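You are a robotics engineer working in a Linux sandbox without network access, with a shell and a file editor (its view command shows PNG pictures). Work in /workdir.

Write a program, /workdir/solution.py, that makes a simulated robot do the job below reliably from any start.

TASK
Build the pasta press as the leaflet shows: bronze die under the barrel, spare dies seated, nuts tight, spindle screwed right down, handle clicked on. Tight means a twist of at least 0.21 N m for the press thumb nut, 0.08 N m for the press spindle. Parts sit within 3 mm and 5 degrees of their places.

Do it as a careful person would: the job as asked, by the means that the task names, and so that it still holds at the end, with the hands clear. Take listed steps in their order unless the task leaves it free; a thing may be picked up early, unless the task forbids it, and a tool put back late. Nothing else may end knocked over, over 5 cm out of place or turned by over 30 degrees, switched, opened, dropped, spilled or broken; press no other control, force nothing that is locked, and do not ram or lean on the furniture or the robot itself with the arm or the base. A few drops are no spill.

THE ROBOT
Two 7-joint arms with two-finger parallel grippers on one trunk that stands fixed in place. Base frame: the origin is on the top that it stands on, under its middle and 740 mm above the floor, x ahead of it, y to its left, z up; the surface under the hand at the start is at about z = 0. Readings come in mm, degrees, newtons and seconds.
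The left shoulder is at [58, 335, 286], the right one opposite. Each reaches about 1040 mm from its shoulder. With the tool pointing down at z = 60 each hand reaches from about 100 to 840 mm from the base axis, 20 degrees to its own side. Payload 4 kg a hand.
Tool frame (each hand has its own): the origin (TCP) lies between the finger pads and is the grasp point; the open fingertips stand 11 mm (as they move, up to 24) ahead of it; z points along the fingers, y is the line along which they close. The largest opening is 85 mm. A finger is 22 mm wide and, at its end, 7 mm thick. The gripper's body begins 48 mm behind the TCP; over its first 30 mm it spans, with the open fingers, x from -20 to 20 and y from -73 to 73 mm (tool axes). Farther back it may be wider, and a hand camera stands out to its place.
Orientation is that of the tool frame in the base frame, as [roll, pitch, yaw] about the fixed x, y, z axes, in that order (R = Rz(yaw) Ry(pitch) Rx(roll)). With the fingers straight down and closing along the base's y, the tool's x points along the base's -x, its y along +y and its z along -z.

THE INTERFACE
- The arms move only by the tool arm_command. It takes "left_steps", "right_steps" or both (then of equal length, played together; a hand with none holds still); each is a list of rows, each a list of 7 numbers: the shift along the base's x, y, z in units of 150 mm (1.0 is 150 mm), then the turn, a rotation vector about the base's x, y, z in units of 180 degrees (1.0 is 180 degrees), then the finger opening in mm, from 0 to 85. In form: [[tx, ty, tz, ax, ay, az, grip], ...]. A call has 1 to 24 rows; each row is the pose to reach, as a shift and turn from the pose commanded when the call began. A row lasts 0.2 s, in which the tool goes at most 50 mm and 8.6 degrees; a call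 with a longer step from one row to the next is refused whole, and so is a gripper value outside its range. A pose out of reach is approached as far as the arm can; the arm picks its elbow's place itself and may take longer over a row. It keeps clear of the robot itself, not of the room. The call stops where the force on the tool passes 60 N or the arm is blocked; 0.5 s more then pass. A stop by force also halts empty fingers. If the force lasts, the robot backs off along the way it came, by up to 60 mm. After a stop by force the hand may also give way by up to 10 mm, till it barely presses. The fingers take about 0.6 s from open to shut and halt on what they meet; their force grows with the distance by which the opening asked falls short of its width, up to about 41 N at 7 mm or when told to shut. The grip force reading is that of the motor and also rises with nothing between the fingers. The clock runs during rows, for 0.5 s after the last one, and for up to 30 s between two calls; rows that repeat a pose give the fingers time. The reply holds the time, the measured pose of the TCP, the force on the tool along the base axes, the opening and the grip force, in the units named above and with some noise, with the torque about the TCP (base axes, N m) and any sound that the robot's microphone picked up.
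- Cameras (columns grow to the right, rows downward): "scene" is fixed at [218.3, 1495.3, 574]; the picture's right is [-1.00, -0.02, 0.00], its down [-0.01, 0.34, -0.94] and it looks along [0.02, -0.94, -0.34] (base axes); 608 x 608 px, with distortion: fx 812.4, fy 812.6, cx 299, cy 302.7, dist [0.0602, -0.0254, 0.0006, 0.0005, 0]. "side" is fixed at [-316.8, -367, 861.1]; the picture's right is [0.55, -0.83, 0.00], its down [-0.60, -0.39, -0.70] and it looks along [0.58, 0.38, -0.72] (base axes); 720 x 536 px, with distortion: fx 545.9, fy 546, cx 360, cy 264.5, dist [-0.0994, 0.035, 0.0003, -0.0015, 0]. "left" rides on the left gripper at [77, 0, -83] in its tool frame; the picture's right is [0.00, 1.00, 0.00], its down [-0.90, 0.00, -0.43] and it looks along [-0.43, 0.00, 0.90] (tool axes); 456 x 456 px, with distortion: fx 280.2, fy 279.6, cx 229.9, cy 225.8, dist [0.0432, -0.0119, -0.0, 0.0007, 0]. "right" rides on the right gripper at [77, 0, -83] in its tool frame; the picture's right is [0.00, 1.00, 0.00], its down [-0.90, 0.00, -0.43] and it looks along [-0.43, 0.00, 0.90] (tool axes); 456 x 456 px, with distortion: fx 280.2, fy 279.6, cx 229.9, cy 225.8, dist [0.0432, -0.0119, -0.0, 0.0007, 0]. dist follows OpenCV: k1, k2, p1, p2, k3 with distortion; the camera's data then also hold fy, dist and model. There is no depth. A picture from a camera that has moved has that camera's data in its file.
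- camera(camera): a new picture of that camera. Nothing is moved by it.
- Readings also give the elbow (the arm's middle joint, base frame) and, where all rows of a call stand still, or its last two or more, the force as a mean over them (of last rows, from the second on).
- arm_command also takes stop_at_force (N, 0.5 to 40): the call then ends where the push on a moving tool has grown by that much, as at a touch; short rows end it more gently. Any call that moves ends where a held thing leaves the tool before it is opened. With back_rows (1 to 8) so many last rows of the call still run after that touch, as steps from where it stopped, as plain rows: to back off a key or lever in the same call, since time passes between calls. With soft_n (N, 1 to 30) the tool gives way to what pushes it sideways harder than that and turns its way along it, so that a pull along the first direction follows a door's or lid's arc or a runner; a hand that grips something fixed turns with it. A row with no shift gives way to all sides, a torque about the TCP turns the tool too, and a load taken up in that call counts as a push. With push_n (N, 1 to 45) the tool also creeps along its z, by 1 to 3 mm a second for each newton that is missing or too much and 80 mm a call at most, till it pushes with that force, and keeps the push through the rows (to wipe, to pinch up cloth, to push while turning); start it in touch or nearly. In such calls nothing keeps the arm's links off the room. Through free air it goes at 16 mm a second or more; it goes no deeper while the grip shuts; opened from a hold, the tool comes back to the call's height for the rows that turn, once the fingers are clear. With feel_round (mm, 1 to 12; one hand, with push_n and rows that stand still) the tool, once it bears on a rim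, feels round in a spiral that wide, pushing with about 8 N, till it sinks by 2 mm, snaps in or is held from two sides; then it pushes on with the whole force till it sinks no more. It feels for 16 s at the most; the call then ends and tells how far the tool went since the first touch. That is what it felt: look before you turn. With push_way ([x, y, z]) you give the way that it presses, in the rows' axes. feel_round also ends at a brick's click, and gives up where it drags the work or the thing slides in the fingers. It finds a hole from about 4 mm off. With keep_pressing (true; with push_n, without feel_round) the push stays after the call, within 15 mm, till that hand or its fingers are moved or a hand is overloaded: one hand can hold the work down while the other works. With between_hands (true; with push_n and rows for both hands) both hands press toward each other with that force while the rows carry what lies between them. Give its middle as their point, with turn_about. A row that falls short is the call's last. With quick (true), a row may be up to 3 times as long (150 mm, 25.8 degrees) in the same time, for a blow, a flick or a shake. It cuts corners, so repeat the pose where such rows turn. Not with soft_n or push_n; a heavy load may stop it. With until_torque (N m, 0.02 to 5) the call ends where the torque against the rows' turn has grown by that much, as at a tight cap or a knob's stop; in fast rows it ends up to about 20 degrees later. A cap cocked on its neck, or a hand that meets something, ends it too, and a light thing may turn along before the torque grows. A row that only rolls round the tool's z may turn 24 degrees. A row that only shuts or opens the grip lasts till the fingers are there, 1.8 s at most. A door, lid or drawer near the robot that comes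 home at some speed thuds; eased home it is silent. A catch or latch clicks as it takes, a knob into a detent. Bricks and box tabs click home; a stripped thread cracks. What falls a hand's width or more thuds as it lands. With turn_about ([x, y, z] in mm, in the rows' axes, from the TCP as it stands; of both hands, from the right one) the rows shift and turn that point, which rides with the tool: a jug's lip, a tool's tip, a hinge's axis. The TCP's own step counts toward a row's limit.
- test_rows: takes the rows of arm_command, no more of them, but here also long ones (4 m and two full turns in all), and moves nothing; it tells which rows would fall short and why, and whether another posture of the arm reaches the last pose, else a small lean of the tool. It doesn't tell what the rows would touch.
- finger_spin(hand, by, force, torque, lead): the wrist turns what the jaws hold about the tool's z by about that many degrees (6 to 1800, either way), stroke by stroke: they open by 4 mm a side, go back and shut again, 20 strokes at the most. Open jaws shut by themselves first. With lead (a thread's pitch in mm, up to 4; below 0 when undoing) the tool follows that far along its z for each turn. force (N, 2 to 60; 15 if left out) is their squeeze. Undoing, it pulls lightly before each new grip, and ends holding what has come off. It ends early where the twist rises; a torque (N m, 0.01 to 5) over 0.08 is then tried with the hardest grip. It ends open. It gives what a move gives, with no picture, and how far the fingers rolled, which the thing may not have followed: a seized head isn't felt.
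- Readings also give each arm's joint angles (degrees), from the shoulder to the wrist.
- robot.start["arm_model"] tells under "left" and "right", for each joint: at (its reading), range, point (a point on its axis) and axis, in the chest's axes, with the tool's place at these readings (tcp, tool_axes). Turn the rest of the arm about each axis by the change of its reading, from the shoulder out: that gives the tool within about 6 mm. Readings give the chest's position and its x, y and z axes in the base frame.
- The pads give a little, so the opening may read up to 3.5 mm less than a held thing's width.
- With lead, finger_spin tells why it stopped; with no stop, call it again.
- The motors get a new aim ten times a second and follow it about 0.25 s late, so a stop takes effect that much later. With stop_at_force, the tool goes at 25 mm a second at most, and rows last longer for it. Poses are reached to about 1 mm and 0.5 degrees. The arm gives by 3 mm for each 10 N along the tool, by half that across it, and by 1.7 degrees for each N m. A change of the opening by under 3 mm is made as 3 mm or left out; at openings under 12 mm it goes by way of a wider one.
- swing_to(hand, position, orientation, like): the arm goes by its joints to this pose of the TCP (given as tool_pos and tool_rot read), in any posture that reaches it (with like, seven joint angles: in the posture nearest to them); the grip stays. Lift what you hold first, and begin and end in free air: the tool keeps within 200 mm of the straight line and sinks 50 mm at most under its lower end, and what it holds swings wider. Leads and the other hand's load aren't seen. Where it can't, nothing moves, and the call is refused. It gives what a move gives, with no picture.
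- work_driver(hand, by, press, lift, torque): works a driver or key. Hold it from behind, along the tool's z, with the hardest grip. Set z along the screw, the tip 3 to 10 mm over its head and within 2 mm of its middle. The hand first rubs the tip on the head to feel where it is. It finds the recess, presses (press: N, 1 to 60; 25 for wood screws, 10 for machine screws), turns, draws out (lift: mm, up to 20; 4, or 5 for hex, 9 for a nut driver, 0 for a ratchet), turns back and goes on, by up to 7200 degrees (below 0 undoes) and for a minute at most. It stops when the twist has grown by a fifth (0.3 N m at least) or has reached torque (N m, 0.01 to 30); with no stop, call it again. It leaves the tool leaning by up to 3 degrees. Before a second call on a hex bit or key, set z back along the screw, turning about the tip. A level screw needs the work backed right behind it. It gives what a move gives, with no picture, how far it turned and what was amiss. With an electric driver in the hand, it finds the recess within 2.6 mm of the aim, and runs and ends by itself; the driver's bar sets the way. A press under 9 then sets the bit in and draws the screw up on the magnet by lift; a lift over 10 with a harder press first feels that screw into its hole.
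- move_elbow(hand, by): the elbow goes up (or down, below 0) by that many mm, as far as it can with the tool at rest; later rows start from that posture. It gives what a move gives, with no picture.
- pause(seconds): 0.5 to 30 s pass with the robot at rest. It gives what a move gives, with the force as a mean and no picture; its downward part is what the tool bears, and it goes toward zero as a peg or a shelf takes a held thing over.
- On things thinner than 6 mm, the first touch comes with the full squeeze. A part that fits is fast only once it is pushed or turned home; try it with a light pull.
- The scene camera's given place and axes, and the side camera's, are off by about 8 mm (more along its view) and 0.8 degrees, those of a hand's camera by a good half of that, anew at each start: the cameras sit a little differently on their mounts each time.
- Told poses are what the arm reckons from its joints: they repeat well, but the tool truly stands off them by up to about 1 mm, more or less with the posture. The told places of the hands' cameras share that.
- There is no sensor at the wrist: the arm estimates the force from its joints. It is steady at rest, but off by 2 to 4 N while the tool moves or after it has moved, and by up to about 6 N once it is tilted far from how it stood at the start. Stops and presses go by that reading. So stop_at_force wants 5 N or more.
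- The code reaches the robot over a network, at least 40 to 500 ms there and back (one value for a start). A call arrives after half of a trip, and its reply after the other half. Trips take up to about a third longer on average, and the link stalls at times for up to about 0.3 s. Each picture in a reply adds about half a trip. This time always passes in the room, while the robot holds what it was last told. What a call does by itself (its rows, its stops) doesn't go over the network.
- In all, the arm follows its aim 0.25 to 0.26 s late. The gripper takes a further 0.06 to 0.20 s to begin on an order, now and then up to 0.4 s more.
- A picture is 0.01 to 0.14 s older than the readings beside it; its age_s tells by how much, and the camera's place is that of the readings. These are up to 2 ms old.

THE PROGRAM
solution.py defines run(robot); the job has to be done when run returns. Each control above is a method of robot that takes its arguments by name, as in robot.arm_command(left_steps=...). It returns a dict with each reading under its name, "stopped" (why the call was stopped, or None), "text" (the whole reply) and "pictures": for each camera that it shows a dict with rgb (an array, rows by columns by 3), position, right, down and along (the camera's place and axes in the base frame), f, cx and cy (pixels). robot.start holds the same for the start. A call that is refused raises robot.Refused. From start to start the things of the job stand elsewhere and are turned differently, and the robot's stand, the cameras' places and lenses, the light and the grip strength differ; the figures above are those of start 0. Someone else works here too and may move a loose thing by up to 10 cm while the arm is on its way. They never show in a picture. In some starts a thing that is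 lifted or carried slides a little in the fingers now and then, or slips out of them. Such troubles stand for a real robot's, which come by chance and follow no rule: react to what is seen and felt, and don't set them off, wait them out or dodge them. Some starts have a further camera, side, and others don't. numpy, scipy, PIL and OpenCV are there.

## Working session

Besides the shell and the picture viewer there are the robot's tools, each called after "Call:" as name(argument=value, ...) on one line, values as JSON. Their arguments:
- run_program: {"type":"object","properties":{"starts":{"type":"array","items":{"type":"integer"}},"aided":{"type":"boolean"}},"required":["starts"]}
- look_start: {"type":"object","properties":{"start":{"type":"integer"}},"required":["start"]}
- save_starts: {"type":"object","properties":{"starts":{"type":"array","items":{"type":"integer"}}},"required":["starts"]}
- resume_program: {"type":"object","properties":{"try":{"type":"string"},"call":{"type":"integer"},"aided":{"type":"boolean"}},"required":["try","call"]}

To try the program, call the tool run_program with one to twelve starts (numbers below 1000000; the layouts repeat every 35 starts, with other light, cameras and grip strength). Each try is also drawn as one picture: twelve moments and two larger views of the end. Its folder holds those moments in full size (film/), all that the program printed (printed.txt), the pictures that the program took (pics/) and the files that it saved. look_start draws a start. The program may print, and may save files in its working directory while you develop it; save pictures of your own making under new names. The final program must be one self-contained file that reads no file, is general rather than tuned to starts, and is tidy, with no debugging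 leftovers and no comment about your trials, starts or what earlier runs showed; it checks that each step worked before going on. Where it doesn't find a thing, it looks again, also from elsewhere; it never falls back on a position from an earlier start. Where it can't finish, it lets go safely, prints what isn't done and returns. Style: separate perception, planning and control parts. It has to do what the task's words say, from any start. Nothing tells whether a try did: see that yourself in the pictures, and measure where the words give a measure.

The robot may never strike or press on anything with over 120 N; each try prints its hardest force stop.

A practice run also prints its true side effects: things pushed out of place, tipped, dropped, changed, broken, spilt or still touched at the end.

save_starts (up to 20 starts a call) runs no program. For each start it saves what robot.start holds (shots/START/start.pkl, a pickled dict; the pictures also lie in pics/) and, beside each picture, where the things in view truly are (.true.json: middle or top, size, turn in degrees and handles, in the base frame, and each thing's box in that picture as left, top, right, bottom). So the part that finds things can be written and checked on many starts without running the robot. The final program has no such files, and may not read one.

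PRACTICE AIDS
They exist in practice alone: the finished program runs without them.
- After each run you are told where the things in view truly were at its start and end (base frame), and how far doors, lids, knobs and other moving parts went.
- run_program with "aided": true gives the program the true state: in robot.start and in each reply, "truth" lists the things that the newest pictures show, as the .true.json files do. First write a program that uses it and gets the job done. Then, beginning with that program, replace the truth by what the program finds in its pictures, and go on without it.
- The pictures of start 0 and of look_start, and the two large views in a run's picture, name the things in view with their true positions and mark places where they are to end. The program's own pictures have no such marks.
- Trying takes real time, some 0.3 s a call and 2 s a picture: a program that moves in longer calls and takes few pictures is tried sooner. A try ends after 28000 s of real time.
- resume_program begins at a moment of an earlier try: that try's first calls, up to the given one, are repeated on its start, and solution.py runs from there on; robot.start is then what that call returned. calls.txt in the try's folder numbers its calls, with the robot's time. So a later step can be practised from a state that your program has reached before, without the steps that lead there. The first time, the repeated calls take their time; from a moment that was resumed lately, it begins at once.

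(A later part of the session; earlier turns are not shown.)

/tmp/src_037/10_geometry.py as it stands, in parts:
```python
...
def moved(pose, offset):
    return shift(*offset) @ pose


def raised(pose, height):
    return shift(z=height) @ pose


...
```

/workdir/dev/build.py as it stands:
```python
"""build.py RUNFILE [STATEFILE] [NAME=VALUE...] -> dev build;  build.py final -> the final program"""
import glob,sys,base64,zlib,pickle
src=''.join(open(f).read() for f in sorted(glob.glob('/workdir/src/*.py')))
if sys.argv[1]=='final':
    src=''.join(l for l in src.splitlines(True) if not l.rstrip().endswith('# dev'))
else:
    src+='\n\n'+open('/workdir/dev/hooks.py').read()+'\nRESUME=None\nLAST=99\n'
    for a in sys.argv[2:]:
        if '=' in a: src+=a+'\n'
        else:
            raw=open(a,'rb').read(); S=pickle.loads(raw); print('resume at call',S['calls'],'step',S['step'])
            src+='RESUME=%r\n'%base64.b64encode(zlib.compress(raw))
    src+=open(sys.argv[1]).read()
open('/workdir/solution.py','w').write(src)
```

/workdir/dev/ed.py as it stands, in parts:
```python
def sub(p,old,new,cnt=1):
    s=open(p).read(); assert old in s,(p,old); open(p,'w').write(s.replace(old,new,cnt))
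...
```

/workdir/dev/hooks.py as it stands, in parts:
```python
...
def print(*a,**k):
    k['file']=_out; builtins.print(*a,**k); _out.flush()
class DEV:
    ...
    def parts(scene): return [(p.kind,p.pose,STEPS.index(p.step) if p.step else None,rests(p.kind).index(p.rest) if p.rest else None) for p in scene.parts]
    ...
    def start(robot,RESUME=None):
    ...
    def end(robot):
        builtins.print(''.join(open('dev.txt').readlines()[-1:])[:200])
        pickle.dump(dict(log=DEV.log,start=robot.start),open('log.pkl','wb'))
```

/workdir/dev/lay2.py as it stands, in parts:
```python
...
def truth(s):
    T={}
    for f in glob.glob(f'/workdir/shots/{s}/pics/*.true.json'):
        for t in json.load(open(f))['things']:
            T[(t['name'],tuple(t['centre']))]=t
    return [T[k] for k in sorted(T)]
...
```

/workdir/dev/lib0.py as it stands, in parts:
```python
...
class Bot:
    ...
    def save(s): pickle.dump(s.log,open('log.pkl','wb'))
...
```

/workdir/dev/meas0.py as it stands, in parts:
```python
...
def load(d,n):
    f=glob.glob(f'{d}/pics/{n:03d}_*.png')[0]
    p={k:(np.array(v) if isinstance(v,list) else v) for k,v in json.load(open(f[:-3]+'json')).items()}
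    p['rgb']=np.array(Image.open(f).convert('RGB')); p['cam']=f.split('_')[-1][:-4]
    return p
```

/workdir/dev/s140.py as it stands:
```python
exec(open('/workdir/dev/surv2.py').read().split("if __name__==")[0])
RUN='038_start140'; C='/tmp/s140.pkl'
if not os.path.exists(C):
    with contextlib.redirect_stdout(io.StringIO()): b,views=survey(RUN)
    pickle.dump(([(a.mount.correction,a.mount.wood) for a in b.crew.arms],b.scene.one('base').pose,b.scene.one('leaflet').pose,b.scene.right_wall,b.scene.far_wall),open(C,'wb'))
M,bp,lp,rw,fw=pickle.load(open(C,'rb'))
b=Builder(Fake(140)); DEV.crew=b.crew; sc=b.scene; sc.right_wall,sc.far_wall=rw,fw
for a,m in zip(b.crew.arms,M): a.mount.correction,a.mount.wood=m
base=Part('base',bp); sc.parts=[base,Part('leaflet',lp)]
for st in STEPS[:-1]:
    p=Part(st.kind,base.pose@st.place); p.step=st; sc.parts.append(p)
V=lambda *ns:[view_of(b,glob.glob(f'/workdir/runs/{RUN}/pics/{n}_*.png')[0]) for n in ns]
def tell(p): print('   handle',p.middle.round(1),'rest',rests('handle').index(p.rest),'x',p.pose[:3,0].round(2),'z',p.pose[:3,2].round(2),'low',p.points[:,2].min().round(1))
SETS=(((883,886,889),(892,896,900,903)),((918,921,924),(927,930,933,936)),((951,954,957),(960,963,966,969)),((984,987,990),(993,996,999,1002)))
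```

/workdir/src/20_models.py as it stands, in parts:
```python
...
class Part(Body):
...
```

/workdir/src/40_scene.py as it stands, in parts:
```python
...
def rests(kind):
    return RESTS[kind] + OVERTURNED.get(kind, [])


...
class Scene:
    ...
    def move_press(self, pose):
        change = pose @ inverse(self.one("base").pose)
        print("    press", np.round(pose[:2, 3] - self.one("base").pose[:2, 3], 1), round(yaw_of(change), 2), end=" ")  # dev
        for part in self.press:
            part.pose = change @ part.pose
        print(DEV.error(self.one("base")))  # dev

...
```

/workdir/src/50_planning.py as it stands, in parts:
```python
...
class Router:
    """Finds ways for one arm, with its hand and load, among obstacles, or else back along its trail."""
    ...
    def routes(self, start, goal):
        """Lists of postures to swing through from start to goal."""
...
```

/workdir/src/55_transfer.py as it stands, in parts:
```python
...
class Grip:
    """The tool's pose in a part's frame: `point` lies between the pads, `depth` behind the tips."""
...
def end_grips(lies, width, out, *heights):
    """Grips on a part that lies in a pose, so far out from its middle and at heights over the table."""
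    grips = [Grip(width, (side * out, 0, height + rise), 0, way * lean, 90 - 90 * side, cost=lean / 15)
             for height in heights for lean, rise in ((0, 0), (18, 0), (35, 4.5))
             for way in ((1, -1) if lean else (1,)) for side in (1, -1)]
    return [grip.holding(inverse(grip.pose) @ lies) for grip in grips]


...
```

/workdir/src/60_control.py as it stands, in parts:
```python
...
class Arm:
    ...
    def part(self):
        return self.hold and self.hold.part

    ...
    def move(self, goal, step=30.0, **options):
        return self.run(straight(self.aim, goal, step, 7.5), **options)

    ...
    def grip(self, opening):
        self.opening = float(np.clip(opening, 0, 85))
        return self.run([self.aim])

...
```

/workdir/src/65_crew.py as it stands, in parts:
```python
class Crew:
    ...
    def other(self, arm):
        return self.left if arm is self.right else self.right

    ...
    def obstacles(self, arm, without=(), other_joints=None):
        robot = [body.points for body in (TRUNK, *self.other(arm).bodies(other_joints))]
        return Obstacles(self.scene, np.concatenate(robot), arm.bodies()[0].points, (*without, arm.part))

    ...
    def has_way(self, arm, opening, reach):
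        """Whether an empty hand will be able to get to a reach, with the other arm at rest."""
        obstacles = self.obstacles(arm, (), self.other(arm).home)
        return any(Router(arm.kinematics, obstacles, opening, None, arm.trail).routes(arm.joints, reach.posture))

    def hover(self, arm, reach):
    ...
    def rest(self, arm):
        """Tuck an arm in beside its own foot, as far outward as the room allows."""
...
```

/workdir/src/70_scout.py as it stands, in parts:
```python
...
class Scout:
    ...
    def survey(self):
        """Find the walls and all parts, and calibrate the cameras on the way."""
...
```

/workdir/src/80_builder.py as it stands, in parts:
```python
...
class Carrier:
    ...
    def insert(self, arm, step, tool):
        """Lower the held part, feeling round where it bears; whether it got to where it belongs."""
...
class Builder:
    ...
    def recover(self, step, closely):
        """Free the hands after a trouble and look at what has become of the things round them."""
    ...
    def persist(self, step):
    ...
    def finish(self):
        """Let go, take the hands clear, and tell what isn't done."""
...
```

```bash
cd /workdir; cat dev/insp.py | head -30; cat dev/anew.py | head -30; timeout 570 python3 dev/dry3.py $(cat dev/scenes.txt | tr ' ' '\n' | head -20) 2>&1 | tail -22
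```

```text
# collects the close inspections of runs: (run, picture numbers, index of the part)
exec(open('/workdir/dev/replay.py').read())
out=[]
for run in sys.argv[2:]:
    L=logof(run)['log']; S=pickle.load(open(sorted(glob.glob(f'/workdir/runs/{run}/state*.pkl'))[0],'rb')); groups=[]
    key=lambda e:tuple(round(float(p[1][:3,3].sum()),3) for p in e['parts'])
    for e in L:
        if e['n']<=S['n'] or e['held'] is not None: groups.append(None); continue
        p=e['picture']; eye=np.array(p['position']); ray=unit(np.array(p['along'])-0.25*np.array(p['down'])); t=-eye[2]/ray[2]; tg=eye+t*ray
        d=[np.linalg.norm(carry(q[1],SHAPES[q[0]].middle)[:2]-tg[:2]) for q in e['parts']]; i=int(np.argmin(d))
        ok=d[i]<4 and min(abs(t-a) for a in(230,290,360))<5
        g=groups[-1] if groups else None
        if ok and g and g['key']==key(e) and g['i']==i: g['ns'].append(e['n'])
        elif ok: groups.append(dict(key=key(e),i=i,ns=[e['n']],kind=e['parts'][i][0]))
    for g in groups:
        if g and len(g['ns'])>1: out.append((run,g['ns'],g['i'],g['kind']))
    _L.clear(); print(run,sum(o[0]==run for o in out),flush=True)
pickle.dump(out,open(sys.argv[1],'wb'))
exec(open('/workdir/dev/replay.py').read())
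def hyp(run,n0,kind,cnt=4):
    V=[at(run,n)[2] for n in range(n0,n0+cnt)]; b=at(run,n0)[0]; sc=b.scene
    part=min(sc.all(kind),key=lambda p:np.linalg.norm(V[0].project(p.middle)-228)); sc.parts.remove(part)
    xs,ys=part.middle[:2,None]+[-150,150]
    C=[c for floor in FLOORS for c in Plan(V,xs,ys,floor,True).candidates(kind,sc.parts,1)]
    print(run,n0,kind,DEV.error(part))
    for c in sorted(C,key=lambda p:-p.score)[:4]:
        K=fit({c:ON_LEVEL*.01},V,sc.parts,(1.5,)); N=sum(map(len,K)); a=agreement(K)
        print('   rest',rests(kind).index(c.rest),'z',round(c.points[:,2].min()),'score %.2f q %.2f N %d'%(c.score,a,N),'ev',[round(N*(a-h)) for h in(.1,.2,.3)])
if __name__=='__main__':
  for a in sys.argv[1:]:
    p=a.split(':'); hyp(p[0],int(p[1]),p[2].replace('_',' '))
030_start105 23s ^ barrel []
030_start106 34s white_die ^ barrel []
031_start107 33s ^ red_die bronze_die []
031_start108 25s []
031_start109 34s red_die ^ bronze_die piston []
031_start110 35s ^ red_die []
031_start111 36s ^ die_plate []
031_start112 34s bronze_die []
032_start114 28s []
031_start113 33s ^ bronze_die []
032_start115 27s ^ barrel []
032_start116 34s ^ red_die []
032_start117 30s ^ white_die nut []
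032_start118 42s ^ die_plate ^ []
032_start119 27s ^ die_plate []
032_start120 25s ^ red_die ^ die_plate []
032_start121 27s ^ bridge []
032_start122 36s ^ barrel DRAW handle ['handle: no hand could take the handle as it lay']
032_start123 35s ^ die_plate []
026_start19 31s ^ die_plate []
```

```bash
cd /workdir; timeout 570 python3 dev/dry3.py $(cat dev/scenes.txt | tr ' ' '\n' | tail -n +21) 2>&1 | tail -22
```

```text
026_start20 29s ^ piston nut []
026_start21 32s ^ barrel ^ piston []
026_start22 26s bronze_die ^ barrel []
031_start59 35s ^ red_die []
028_start61 26s []
028_start62 40s white_die ^ piston nut []
028_start63 41s ^ bronze_die barrel []
028_start64 37s ^ die_plate ^ []
030_start100 40s ^ red_die ^ die_plate []
030_start101 58s ^ ^ barrel []
030_start102 50s white_die ^ bronze_die []
030_start103 49s ^ die_plate ^ []
030_start104 57s ^ barrel []
036_start124 44s ^ die_plate []
036_start132 78s white_die ^ piston nut []
036_start130 39s []
036_start128 56s ^ barrel handle []
```

```bash
cd /workdir; python3 - <<'EOF'
import sys; sys.path.insert(0,'/workdir/dev')
from ed import *
p='/workdir/src/55_transfer.py'
sub(p,'''    grips = [Grip(width, (side * out, 0, height + rise), 0, way * lean, 90 - 90 * side, cost=lean / 15)
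''','''    grips = [Grip(width, (side * out, 0, height + rise), 0, way * lean, 90 - 90 * side,
                  cost=lean / 15 + out / 20)
''')
EOF
cat runs/039_start140/printed.txt; ls runs/039_start140/pics | tail -5; ls shots | tr '\n' ' '
```

```text
time_s: 2481.9
left_tool_pos: [344.9, 831.1, 593.1]
left_tool_rot: [179.5, -75.2, 60.6]
left_ft_force: [1.2, 0.4, -2.8]
left_mean force: [1.16, 0.39, -2.96]
left_wrist_torque: [0.33, -0.14, -0.01]
left_finger_gap: 30.0
left_finger_force: 0.1
left_joint angles: [-55.4, -5.0, 5.0, 100.9, -0.9, 8.8, 1.2]
left_elbow: [35.0, 303.8, 704.9]
right_tool_pos: [374.9, 130.4, 41.5]
right_tool_rot: [-174.1, -4.2, 17.5]
right_ft_force: [-2.4, -1.3, 9.1]
right_mean force: [-2.18, -1.39, 7.25]
right_wrist_torque: [0.15, -0.26, -0.21]
right_finger_gap: 0.0
right_finger_force: 20.5
right_joint angles: [54.5, 46.3, 0.5, 90.3, -4.4, 36.6, -33.1]
right_elbow: [241.1, -85.1, 577.0]
right joints allow a turn about the tool's z of: [180.0, -260.0]
chest position: [0.2, -0.0, 285.9]
chest axes: [[1.0, 0.0, 0.0001], [0.0, 1.0, 0.0], [-0.0001, 0.0, 1.0]]
[]
[]
probe only
1130_right.json
1130_right.png
1131_scene.json
1131_scene.png
0 1 10 100 101 102 103 104 105 106 11 114 115 116 117 118 119 12 120 121 122 123 124 125 126 127 128 129 13 130 131 132 133 137 14 140 15 150 16 17 18 19 2 20 21 22 23 24 25 26 27 28 29 3 30 31 32 33 34 4 5 58 6 60 7 8 9 
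```

```bash
cd /workdir; cat > dev/t53.py <<'EOF'
exec(open('/workdir/dev/s140.py').read())
bp,pp,r=pickle.load(open('/tmp/h140_984.pkl','rb')); sc.move_press(bp)
p=Part('handle',pp); p.rest=rests('handle')[r]; sc.parts.append(p)
for a in b.crew.arms: b.crew.rest(a)
b.crew.left.home=np.array([-55.4, -5.0, 5.0, 100.9, -0.9, 8.8, 1.2]); b.crew.working={b.crew.right}
rk=[t for t in truth(140) if 'long' in t['name']]; print(rk)
with contextlib.redirect_stdout(io.StringIO()): b2,vs=survey(RUN,True)
sc.parts+=b2.scene.all('rack'); print(b2.scene.one('rack') and b2.scene.one('rack').middle)
DEV.calls=1063; os.chdir('/tmp'); DEV.save(b,15)
EOF
python3 dev/t53.py; cat > dev/run_h.py <<'EOF'
def run(robot):
    b,first=DEV.start(robot,RESUME)
    try:
        try:
            b.done=STEPS[:first]; b.crew.left.lift=75.0; a=b.crew.right
            a.move(raised(a.aim,110),step=12); a.grip(30)
            b.recover(STEPS[15],True); b.persist(STEPS[15]); b.done.append(STEPS[15])
        except Trouble as t: print('Stopped:',t)
        b.finish()
    except Exception: traceback.print_exc(file=_out); traceback.print_exc(file=__import__('sys').stdout)
    finally: DEV.end(robot)
    raise SystemExit('practice of the last step only')
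EOF
python3 dev/build.py dev/run_h.py /tmp/state15.pkl; python3 -m py_compile solution.py
```

```text
    press [-0.4  1.2] -0.28 
[{'name': 'long press column', 'centre': [435.0, -187.0, 60.0], 'size': [16.0, 15.0, 100.0], 'yaw': -90.0, 'tilt': 0, 'foot_top_z': [10.0, 110.0]}, {'name': 'long press column', 'centre': [435.0, -132.0, 60.0], 'size': [16.0, 15.0, 100.0], 'yaw': -90.0, 'tilt': 0, 'foot_top_z': [10.0, 110.0]}]
[ 436.30219087 -133.93646819   20.        ]
resume at call 1063 step 15
```

```bash
cd /workdir; sed -i '/SystemExit/d' dev/run_h.py; python3 dev/build.py dev/run_h.py /tmp/state15.pkl
```

```text
resume at call 1063 step 15
```

Call:
resume_program(try="038_start140", call=1063, aided=true)

```text
start 140: the program ran to its end; ended at 2911 s after 164 calls; force stops 0; side effects: none; picture: runs/041_start140/film.png
truly, at the start (base frame, mm): pasta press base middle [279.0, 236.0, 110.0], turned 12.0 degrees; catch dish middle [451.0, 554.0, 12.0], turned -158.0 degrees; white die middle [172.0, 53.0, 8.0], turned 157.0 degrees; red die middle [276.0, -182.0, 8.0], turned 151.0 degrees; short press column middle [357.0, -165.0, 31.0], turned -69.0 degrees; long press column middle [435.0, -132.0, 60.0], turned -90.0 degrees; short press column middle [501.0, -102.0, 31.0], turned 87.0 degrees; long press column middle [435.0, -187.0, 60.0], turned -90.0 degrees; die plate middle [336.0, 416.0, 6.0], turned -145.0 degrees; bronze die middle [86.0, -100.0, 8.0], turned -117.0 degrees; press barrel middle [158.0, 520.0, 32.0], turned 127.0 degrees; press piston middle [630.0, -215.0, 38.0], turned 50.0 degrees; press bridge middle [510.0, 393.0, 11.0], turned -83.0 degrees; press thumb nut middle [254.0, -12.0, 8.0],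 turned -3.0 degrees; press thumb nut middle [342.0, -101.0, 8.0], turned -179.0 degrees; press spindle middle [435.0, -244.0, 52.0], turned -90.0 degrees
truly, at the end (base frame, mm): pasta press base middle [279.0, 236.0, 110.0], turned 12.0 degrees; catch dish middle [274.0, 260.0, 28.0], turned 12.0 degrees; white die middle [240.0, 185.0, 24.0], turned -134.0 degrees; red die middle [335.0, 206.0, 24.0], turned -32.0 degrees; short press column middle [203.0, 246.0, 47.0], turned 68.0 degrees; long press column middle [204.0, 246.0, 140.0], turned 27.0 degrees; short press column middle [344.0, 275.0, 47.0], turned 69.0 degrees; long press column middle [344.0, 275.0, 140.0], turned 149.0 degrees; die plate middle [274.0, 261.0, 84.0], turned -168.0 degrees; press barrel middle [276.0, 261.0, 122.0], turned 50.0 degrees; press piston middle [275.0, 262.0, 137.0], turned 137.0 degrees; press bridge middle [275.0, 260.0, 201.0], turned 12.0 degrees; press thumb nut middle [344.0, 275.0, 209.0], turned 2.0 degrees; press thumb nut middle [203.0, 245.0, 209.0], turned 5.0 degrees; press spindle middle [275.0, 260.0, 223.0], turned -62.0 degrees; press handle middle [275.0, 260.0, 273.0], turned 12.0 degrees
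The pasta press is built.
```

```bash
cd /workdir; python3 dev/build.py final; python3 dev/lint.py; cat runs/041_start140/dev.txt | cut -c1-220; ls runs | tail -3
```

```text
never used ['_']
undefined ['refusal', 'trouble']
    STOP 1064 arm_command stopped in row 3 (right hand): the held thing left the tool; 
   recover right [373.9 128.2  62.2] 30.0 t 2484.0 call 1065
    q 0.61 2387    press [ 0.6 -1. ] 0.23 err[ 0.8 -0.2  0. ] yaw0.1
    confirm handle 0.09 0.0 [0.1 1.2 0. ] err[ 8.5 38.9  5.8] yaw-12.0 tilt180
    fitted handle 0.0 0 [0. 0.] 0.0 err[-54.4 140.2 259. ] yaw-6.9 tilt180 None
    found [('handle', array([330., 120.,  16.]), 0.42, 'err[ 1.2 -0.5  0.5] yaw0.2 tilt180')] lacks []
    anew [(1, -1, 7.2), (1, -1, 7.2), (1, -1, 7.2)] [330. 119.  14.] err[ 0.9 -0.8 -0.6] yaw0.2 tilt180
STEP handle 2556.6 call 1086
  plan right 35.3 cost 2.1 [ 56.  45.   0.  80.  -0.  55. -37.]
    confirm handle 0.49 0.58 [ 0.1 -0.4  0. ] err[ 1.  -1.2 -0.6] yaw0.6 tilt180
    hold 0.49 [-0.5  0.2  0. ] bias [-0.3  0.2  0.1] [ 0.  -0.6 -0.3] err[ 0.4 -1.2 -0.4] yaw-0.1 tilt180
    held 0.18 search 0.23 search 0.22 of 0.49 [-1.5 -1.   0.4] [ 0.  -7.1 -0.2] handle: the handle can't be made out between the fingers
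   recover right [460.2 129.9 250.3] 18.0 t 2627.4 call 1105
handle: the handle has slipped out of the fingers
   recover right [370.5 133.5  23. ] 21.2 t 2650.3 call 1108
    q 0.62 2450    press [ 0.1 -0.1] 0.06 err[ 0.9 -0.3  0. ] yaw0.1
    fitted handle 0.0 0 [0. 0.] 0.0 err[-160.3   87.2  260. ] yaw-15.9 tilt90 None
    found [('handle', array([435., 174.,  14.]), 0.34, 'err[ 0.5  1.2 -0. ] yaw0.7 tilt90')] lacks []
    anew [(3, 0, 5.3), (3, 0, 5.3), (3, -2, 3.4)] [435. 174.  14.] err[ 0.3  0.6 -0. ] yaw0.8 tilt90
  plan left 33.7 cost 2.1 [ 17.  34.   0. 102.  -4.  47. -43.]
    confirm handle 0.49 0.69 [-0.6 -0.3  0. ] err[-0.4  0.3 -0. ] yaw0.5 tilt90
    hold 0.62 [-0.   0.1  0. ] bias [ 0.4  0.  -1.1] [ 0.  -0.1 -0. ] err[-0.5 -0.   0.1] yaw0.5 tilt90
    held 0.51 of 0.62 [-0.7 -0.3  1.2] [-0.  0.  0.] SLID err[-0.1 -1.1 -0.7] yaw0.1
    meet [ 460. -130.  250.] [  20.   52.   -1.  110. -109.   83.   73.] [ 27.  12.   0.  88.   0.  79. -27.]
    taker False [0.3 0.6 0.3]
  plan left 35.7 cost 0.0 [  64.   38.    0.   93.   -0.   49. -124.]
    confirm handle 0.58 0.78 [1.5 0.3 0. ] err[ 0.5 -0.7  0. ] yaw-0.1
    hold 0.53 [-0.3  0.4  0. ] bias [-0.1 -0.1 -1.6] [-0.  -0.1  0.2] err[ 1.1 -0.5  0. ] yaw0.0 tilt1
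    held 0.64 of 0.53 [0.2 0.5 0.6] [ 0.  -0.5 -0.3] err[-0.5 -0.1  0.4] yaw0.3
    q 0.71 452    press [-0.2  0.1] -0.11 err[ 0.7 -0.2  0. ] yaw0.0
    fitted spindle 0.0 0 [0. 0.] -0.0 err[-0.5  0.3  0. ] None
    insert True above -0.2 [ 0.  -0.3] [-0.5 -1.7  1.1]
    q 0.55 963    press [-0.3 -0.2] 0.05 err[ 0.4 -0.4  0. ] yaw0.1
    fitted handle 0.6 230 [ 0.5 -0.2] 0.39 err[-0.4 -0.2  0. ] yaw0.5 0.7580302953720093
  fasten left 0 18.0 [ 18. -12.   0. 105.  -0.  87. -30.]
    q 0.61 984    press [-0.2 -0.2] -0.04 err[ 0.2 -0.6  0. ] yaw0.1
    fitted handle 0.57 235 [ 0.1 -0. ] 0.23 err[-0.5 -0.4  0. ] yaw0.7 0.7441295385360718
    feel top 2.2
    TEXT heard: snap
    push 30 1 [-0.1 -0.4  0.7] [-7.2  1.4 29.3]
    feel top 0.8
The pasta press is built.
038_start167
039_start140
041_start140
```

View /workdir/runs/041_start140/film.png

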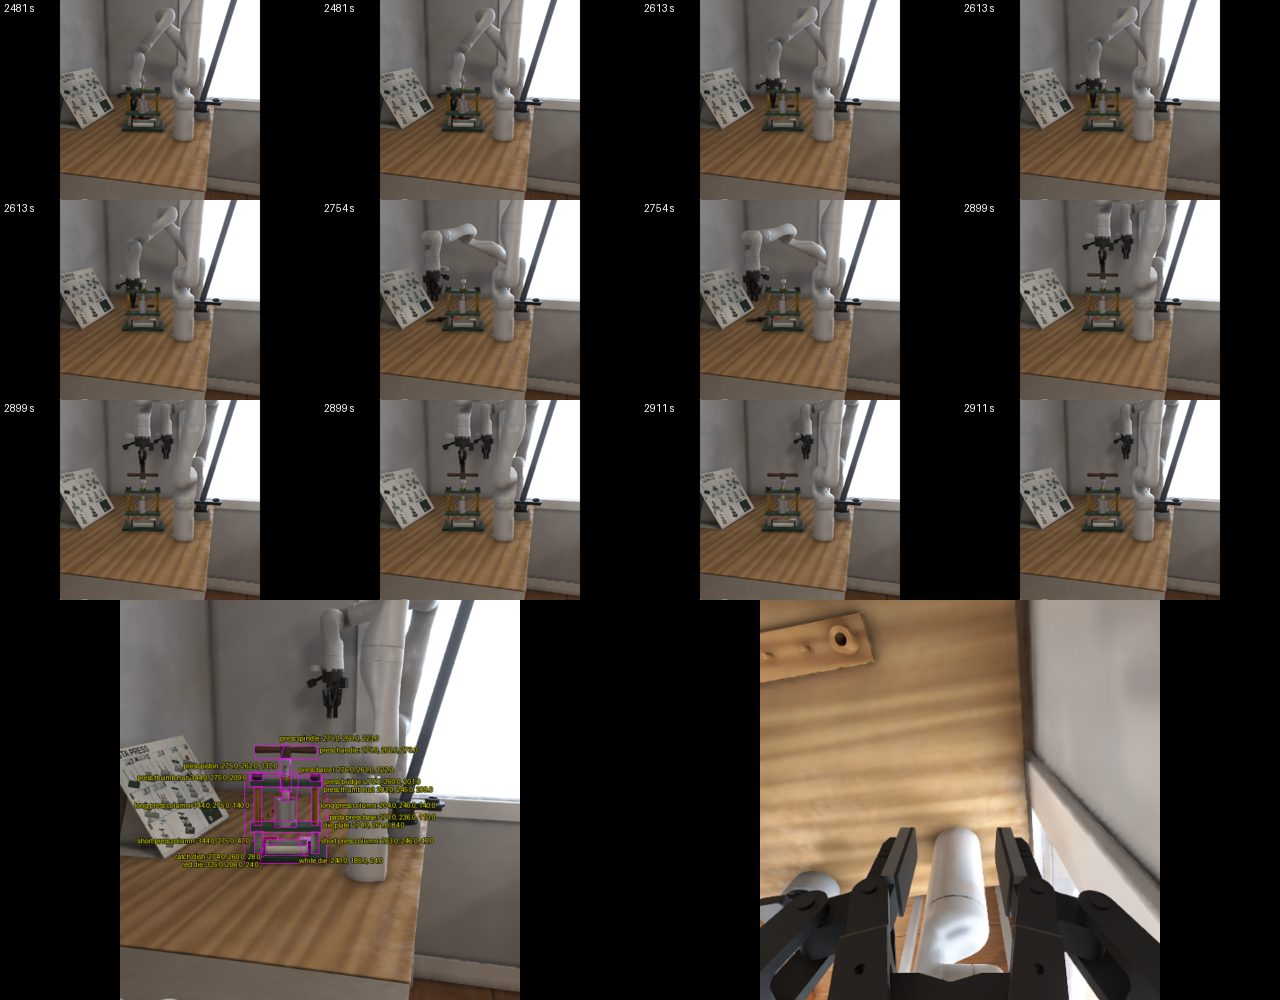

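```bash
cd /workdir; ls runs/041_start140/*.jpg; python3 -c "
import numpy as np,glob
from PIL import Image
F=sorted(glob.glob('runs/041_start140/ov*.jpg'))[:3]
Image.fromarray(np.hstack([np.array(Image.open(f).resize((640,640))) for f in F])).save('/workdir/view/a.png')"
```

```text
runs/041_start140/ov008.jpg
runs/041_start140/ov009.jpg
runs/041_start140/ov010.jpg
runs/041_start140/ov018.jpg
runs/041_start140/ov019.jpg
runs/041_start140/ov023.jpg
runs/041_start140/ov024.jpg
runs/041_start140/ov025.jpg
runs/041_start140/ov026.jpg
runs/041_start140/ov027.jpg
```

View /workdir/view/a.png

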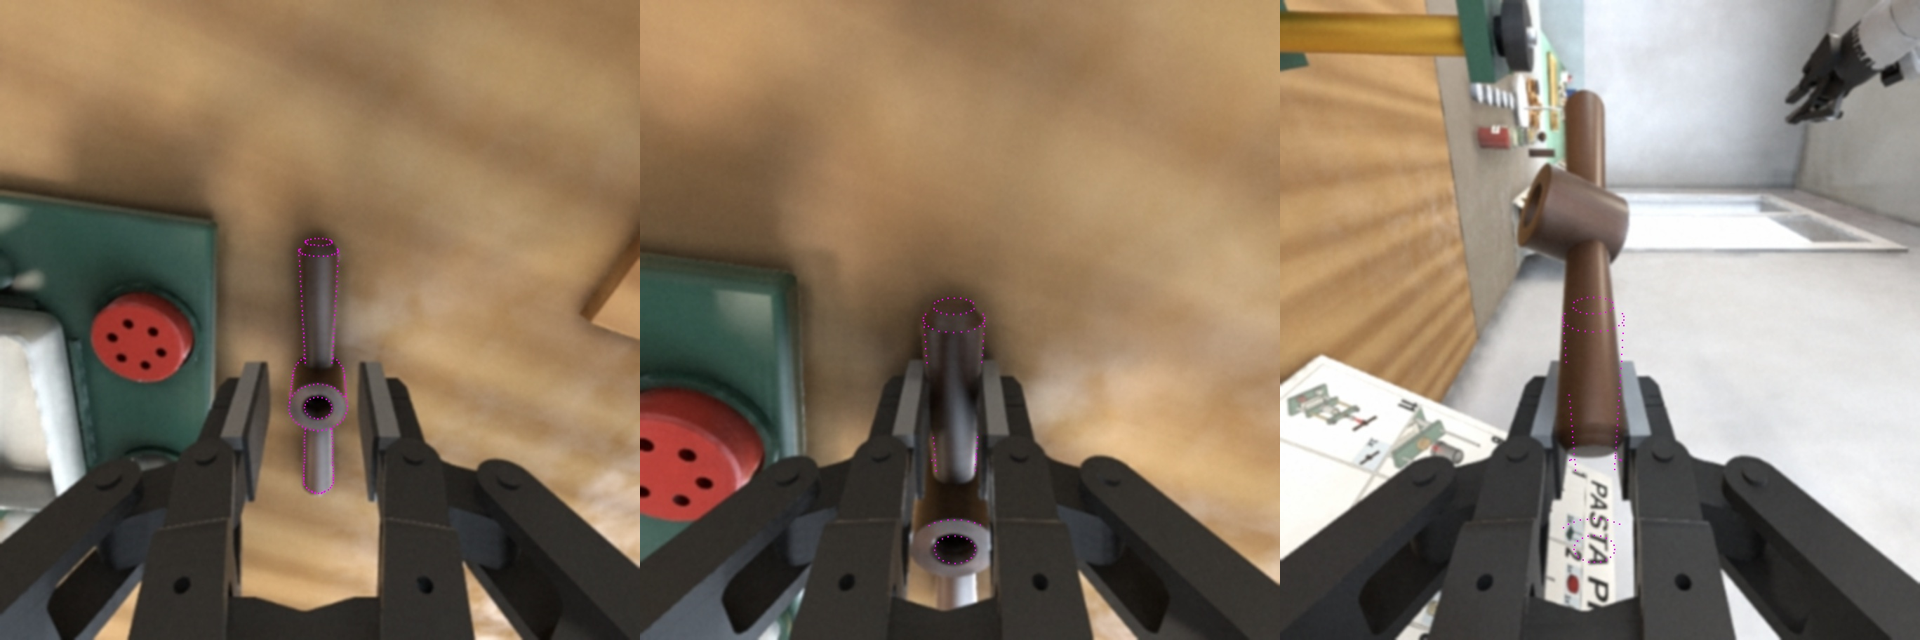

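```bash
cd /workdir; python3 dev/build.py final; python3 dev/lint.py; grep -n "DEV\|# dev" solution.py; awk 'length>112' solution.py | wc -l; cp solution.py dev/snap/solution_042.py; rm -rf /tmp/src_042; cp -r src /tmp/src_042; diff dev/snap/solution_037.py solution.py
```

```text
never used ['_']
undefined ['refusal', 'trouble']
1
276a277
> HANDLE_ARMS = 21.5              # level of the handle's round arms in its frame
308c309
<     for axis in (planar(0, 0, 21.5, yaw) @ ALONG_X for yaw in (0, 180)):
---
>     for axis in (planar(0, 0, HANDLE_ARMS, yaw) @ ALONG_X for yaw in (0, 180)):
774,776c775,777
<     """Fit a part in every way, as it may lie on another; that is kept if it agrees much better."""
<     level = part.pose
<     if gap_to(part, known) < 15:
---
>     """Fit a part in every way if it may rock or lie on another; that is kept if it agrees much better."""
>     level, rocks = part.pose, part.kind == "handle" and part.pose[2, 2] < 0.95
>     if rocks or gap_to(part, known) < 15:
779c780,781
<         if propped > quality + 0.08 and part.points[:, 2].min() > -2 and gap_to(part, known) < 4:
---
>         bottom = part.points[:, 2].min()
>         if propped > quality + 0.08 and bottom > -2 and ((rocks and bottom < 2.5) or gap_to(part, known) < 4):
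802,804c804,806
< def on_edge(kind, level, tilt=0.0):
<     """The pose of a long part that is tipped on its side, with its z = `level` over the origin."""
<     pose = turn(Y * tilt) @ turn(X * 90) @ shift(z=-level)
---
> def on_edge(kind, level, tilt=0.0, roll=90.0):
>     """The pose of a long part that is rolled on its side, with its z = `level` over the origin."""
>     pose = turn(Y * tilt) @ turn(X * roll) @ shift(z=-level)
845c847,848
<     + [Rest(on_edge("handle", 21.5, tilt), Face("brown", 18, bar=(76, 8)), turns=360) for tilt in (-4, 4)],
---
>     + [Rest(on_edge("handle", HANDLE_ARMS, tilt, roll), Face("brown", 18, bar=(76, 8)), turns=360)
>        for tilt, roll in ((-4, 90), (4, 90), (0, 135))],
941a945,947
>         if part.kind == "handle":
>             poses += [turned_about(start, roll * start[:3, 0], carry(start, HANDLE_ARMS * Z))
>                       for roll in (-60, -40, -20, 20, 40, 60)]
1615c1621,1622
<     grips = [Grip(width, (side * out, 0, height + rise), 0, way * lean, 90 - 90 * side, cost=lean / 15)
---
>     grips = [Grip(width, (side * out, 0, height + rise), 0, way * lean, 90 - 90 * side,
>                   cost=lean / 15 + out / 20)
1633c1640,1641
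<     "handle": end_grips(upended("handle"), 16, 42, 2, 5) + end_grips(on_edge("handle", 21.5), 16, 45, 6, 9),
---
>     "handle": [grip for roll, low in ((180, 2), (150, 6), (120, 6), (90, 6)) for out in (43, 62)
>                for grip in end_grips(on_edge("handle", HANDLE_ARMS, roll=roll), 16, out, low, low + 3)],
1776,1777c1784,1785
< def free_spots(scene, part, shoulder):
<     """Other poses on the open table at which an arm may leave a part, roomy and near ones first."""
---
> def free_spots(scene, part, *shoulders):
>     """Other poses for a part on the open table, in reach of these shoulders; roomy and near ones first."""
1779,1781c1787,1789
<     from_feet = np.hypot(grid[:, 0] - shoulder[0], np.abs(grid[:, 1]) - abs(shoulder[1]))
<     from_arm, away = (np.linalg.norm(grid[:, :2] - point[:2], axis=1) for point in (shoulder, part.middle))
<     fair = (from_feet > 310) & (from_arm < 700) & (away > 50)
---
>     from_feet = np.hypot(grid[:, 0] - shoulders[0][0], np.abs(grid[:, 1]) - abs(shoulders[0][1]))
>     away, *from_arms = (np.linalg.norm(grid[:, :2] - point[:2], axis=1) for point in (part.middle, *shoulders))
>     fair = (from_feet > 310) & (np.max(from_arms, axis=0) < 700) & (away > 50)
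2182,2183c2190,2194
<     def look_again(self, arm, spot, step):
<         """Look round a spot where something has changed, and over the whole table if need be."""
---
>     def look_again(self, arm, spot, step, closely):
>         """Look round a spot where something has changed, and over the whole table if need be.
> 
>         A close look also puts in doubt how the step's parts rest, though they seem not to have moved.
>         """
2184a2196
>         doubted = self.scene.loose(step.kind) if closely else []
2186a2199,2201
>         for part in doubted:
>             if part in self.scene.parts:
>                 self.inspect(part)
2246a2262
>         """The reach to a free spot; after repeated picks, one where either hand can go on is preferred."""
2247a2264,2265
>         if len(self.tried) > 1:
>             spots = free_spots(self.scene, part, *(arm.kinematics.shoulder for arm in self.crew.arms)) + spots
2588c2606
<     def recover(self, step):
---
>     def recover(self, step, closely):
2594c2612
<         self.scout.look_again(arms[-1], spot, step)
---
>         self.scout.look_again(arms[-1], spot, step, closely)
2598c2616
<         for attempt in range(10):
---
>         for attempt in range(16):
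2601c2619
<                     self.recover(step)
---
>                     self.recover(step, closely=attempt > 1)
```

```bash
cd /workdir; awk 'length>110 {print FILENAME": "FNR": "$0}' src/*.py; python3 - <<'EOF'
import sys; sys.path.insert(0,'/workdir/dev')
from ed import *
sub('/workdir/src/65_crew.py','''        obstacles = self.obstacles(arm, (), self.other(arm).home)
        return any(Router(arm.kinematics, obstacles, opening, None, arm.trail).routes(arm.joints, reach.posture))''','''        obstacles = self.obstacles(arm, (), self.other(arm).home)
        router = Router(arm.kinematics, obstacles, opening, None, arm.trail)
        return any(router.routes(arm.joints, reach.posture))''')
sub('/workdir/src/55_transfer.py','''    away, *from_arms = (np.linalg.norm(grid[:, :2] - point[:2], axis=1) for point in (part.middle, *shoulders))''','''    away, *from_arms = (np.hypot(*(grid - point)[:, :2].T) for point in (part.middle, *shoulders))''')
sub('/workdir/src/70_scout.py','''        A close look also puts in doubt how the step's parts rest, though they seem not to have moved.''','''        With `closely`, the step's loose parts are inspected even if they seem not to have moved.''')
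EOF
python3 dev/build.py final; python3 dev/lint.py; cp solution.py dev/snap/solution_042.py; rm -rf /tmp/src_042; cp -r src /tmp/src_042; timeout 500 python3 dev/fuzz.py 163 7
```

```text
src/40_scene.py: 402:         print("    anew", [(rests(p.kind).index(p.rest), round(float(p.points[:, 2].min())), round(float(evidence(p, views, self.parts)), 1)) for p in options], best.middle.round(), DEV.error(best))  # dev
src/40_scene.py: 417:         if len(views) == 1 or quality < 0.35: print("    confirm", part.kind, round(quality, 2), round(share, 2), np.round(part.pose[:3, 3] - before[:3, 3], 1), DEV.error(part))  # dev
src/40_scene.py: 447:         print("    found", [(p.kind, p.middle.round(), round(float(p.score), 2), DEV.error(p)) for p in self.parts if p not in before and not p.fitted], "lacks", self.lacks(LOOSE_KINDS))  # dev
src/40_scene.py: 457:         print("    press", np.round(pose[:2, 3] - self.one("base").pose[:2, 3], 1), round(yaw_of(change), 2), end=" ")  # dev
src/40_scene.py: 499:         print("    fitted", part.kind, round(agreement(contours), 2), sum(map(len, contours)), np.round(part.pose[:2, 3] - before[:2, 3], 1), round(yaw_of(part.pose @ inverse(before)), 2), DEV.error(part), presence(part, views, self.parts))  # dev
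src/40_scene.py: 518:         print("    hold", round(self.quality, 2), np.round((part.pose[:3, 3] - before[:3, 3]) @ tool[:3, :3], 1), "bias", np.round(seen[:3, 3] - self.pose[:3, 3], 1), np.round(turn_of(seen @ inverse(self.pose)), 1), DEV.error(part))  # dev
src/40_scene.py: 545:         print(" of", round(self.quality, 2), np.round(seen[:3, 3] - expected[:3, 3], 1), np.round(turn_of(seen @ inverse(expected)), 1), end=" ")  # dev
src/55_transfer.py: 283:     away, *from_arms = (np.linalg.norm(grid[:, :2] - point[:2], axis=1) for point in (part.middle, *shoulders))
src/65_crew.py: 55:         return any(Router(arm.kinematics, obstacles, opening, None, arm.trail).routes(arm.joints, reach.posture))
src/80_builder.py: 45:             print("  plan", arm.name, round(most, 1), "cost", round(grip.cost, 1), np.round(pick.posture))  # dev
src/80_builder.py: 269:             print("    insert", met, "above", round(above, 1), np.round(arm.pose[:2, 3] - tool[:2, 3], 1), arm.reading("ft_force"))  # dev
src/80_builder.py: 276:             print("    feel", round(arm.pose[2, 3] - goal, 1), np.round(arm.pose[:2, 3] - tool[:2, 3], 1))  # dev
src/80_builder.py: 324:         print("  fasten", arm.name, stroke, round(reaches[arm].merit, 1), np.round(reaches[arm].posture))  # dev
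src/80_builder.py: 390:                 print("    push", force, self.crew.link.snaps - snaps, np.round(arm.pose[:3, 3] - tool[:3, 3], 1), arm.reading("ft_force"))  # dev
src/80_builder.py: 429:         print("   recover", arms[-1].name, spot, arms[-1].gap, "t", self.crew.link.readings["time_s"], "call", DEV.calls)  # dev
never used ['_']
undefined ['refusal', 'trouble']
7 32s white_die []
163 40s white_die ^ white_die red_die die_plate []
```

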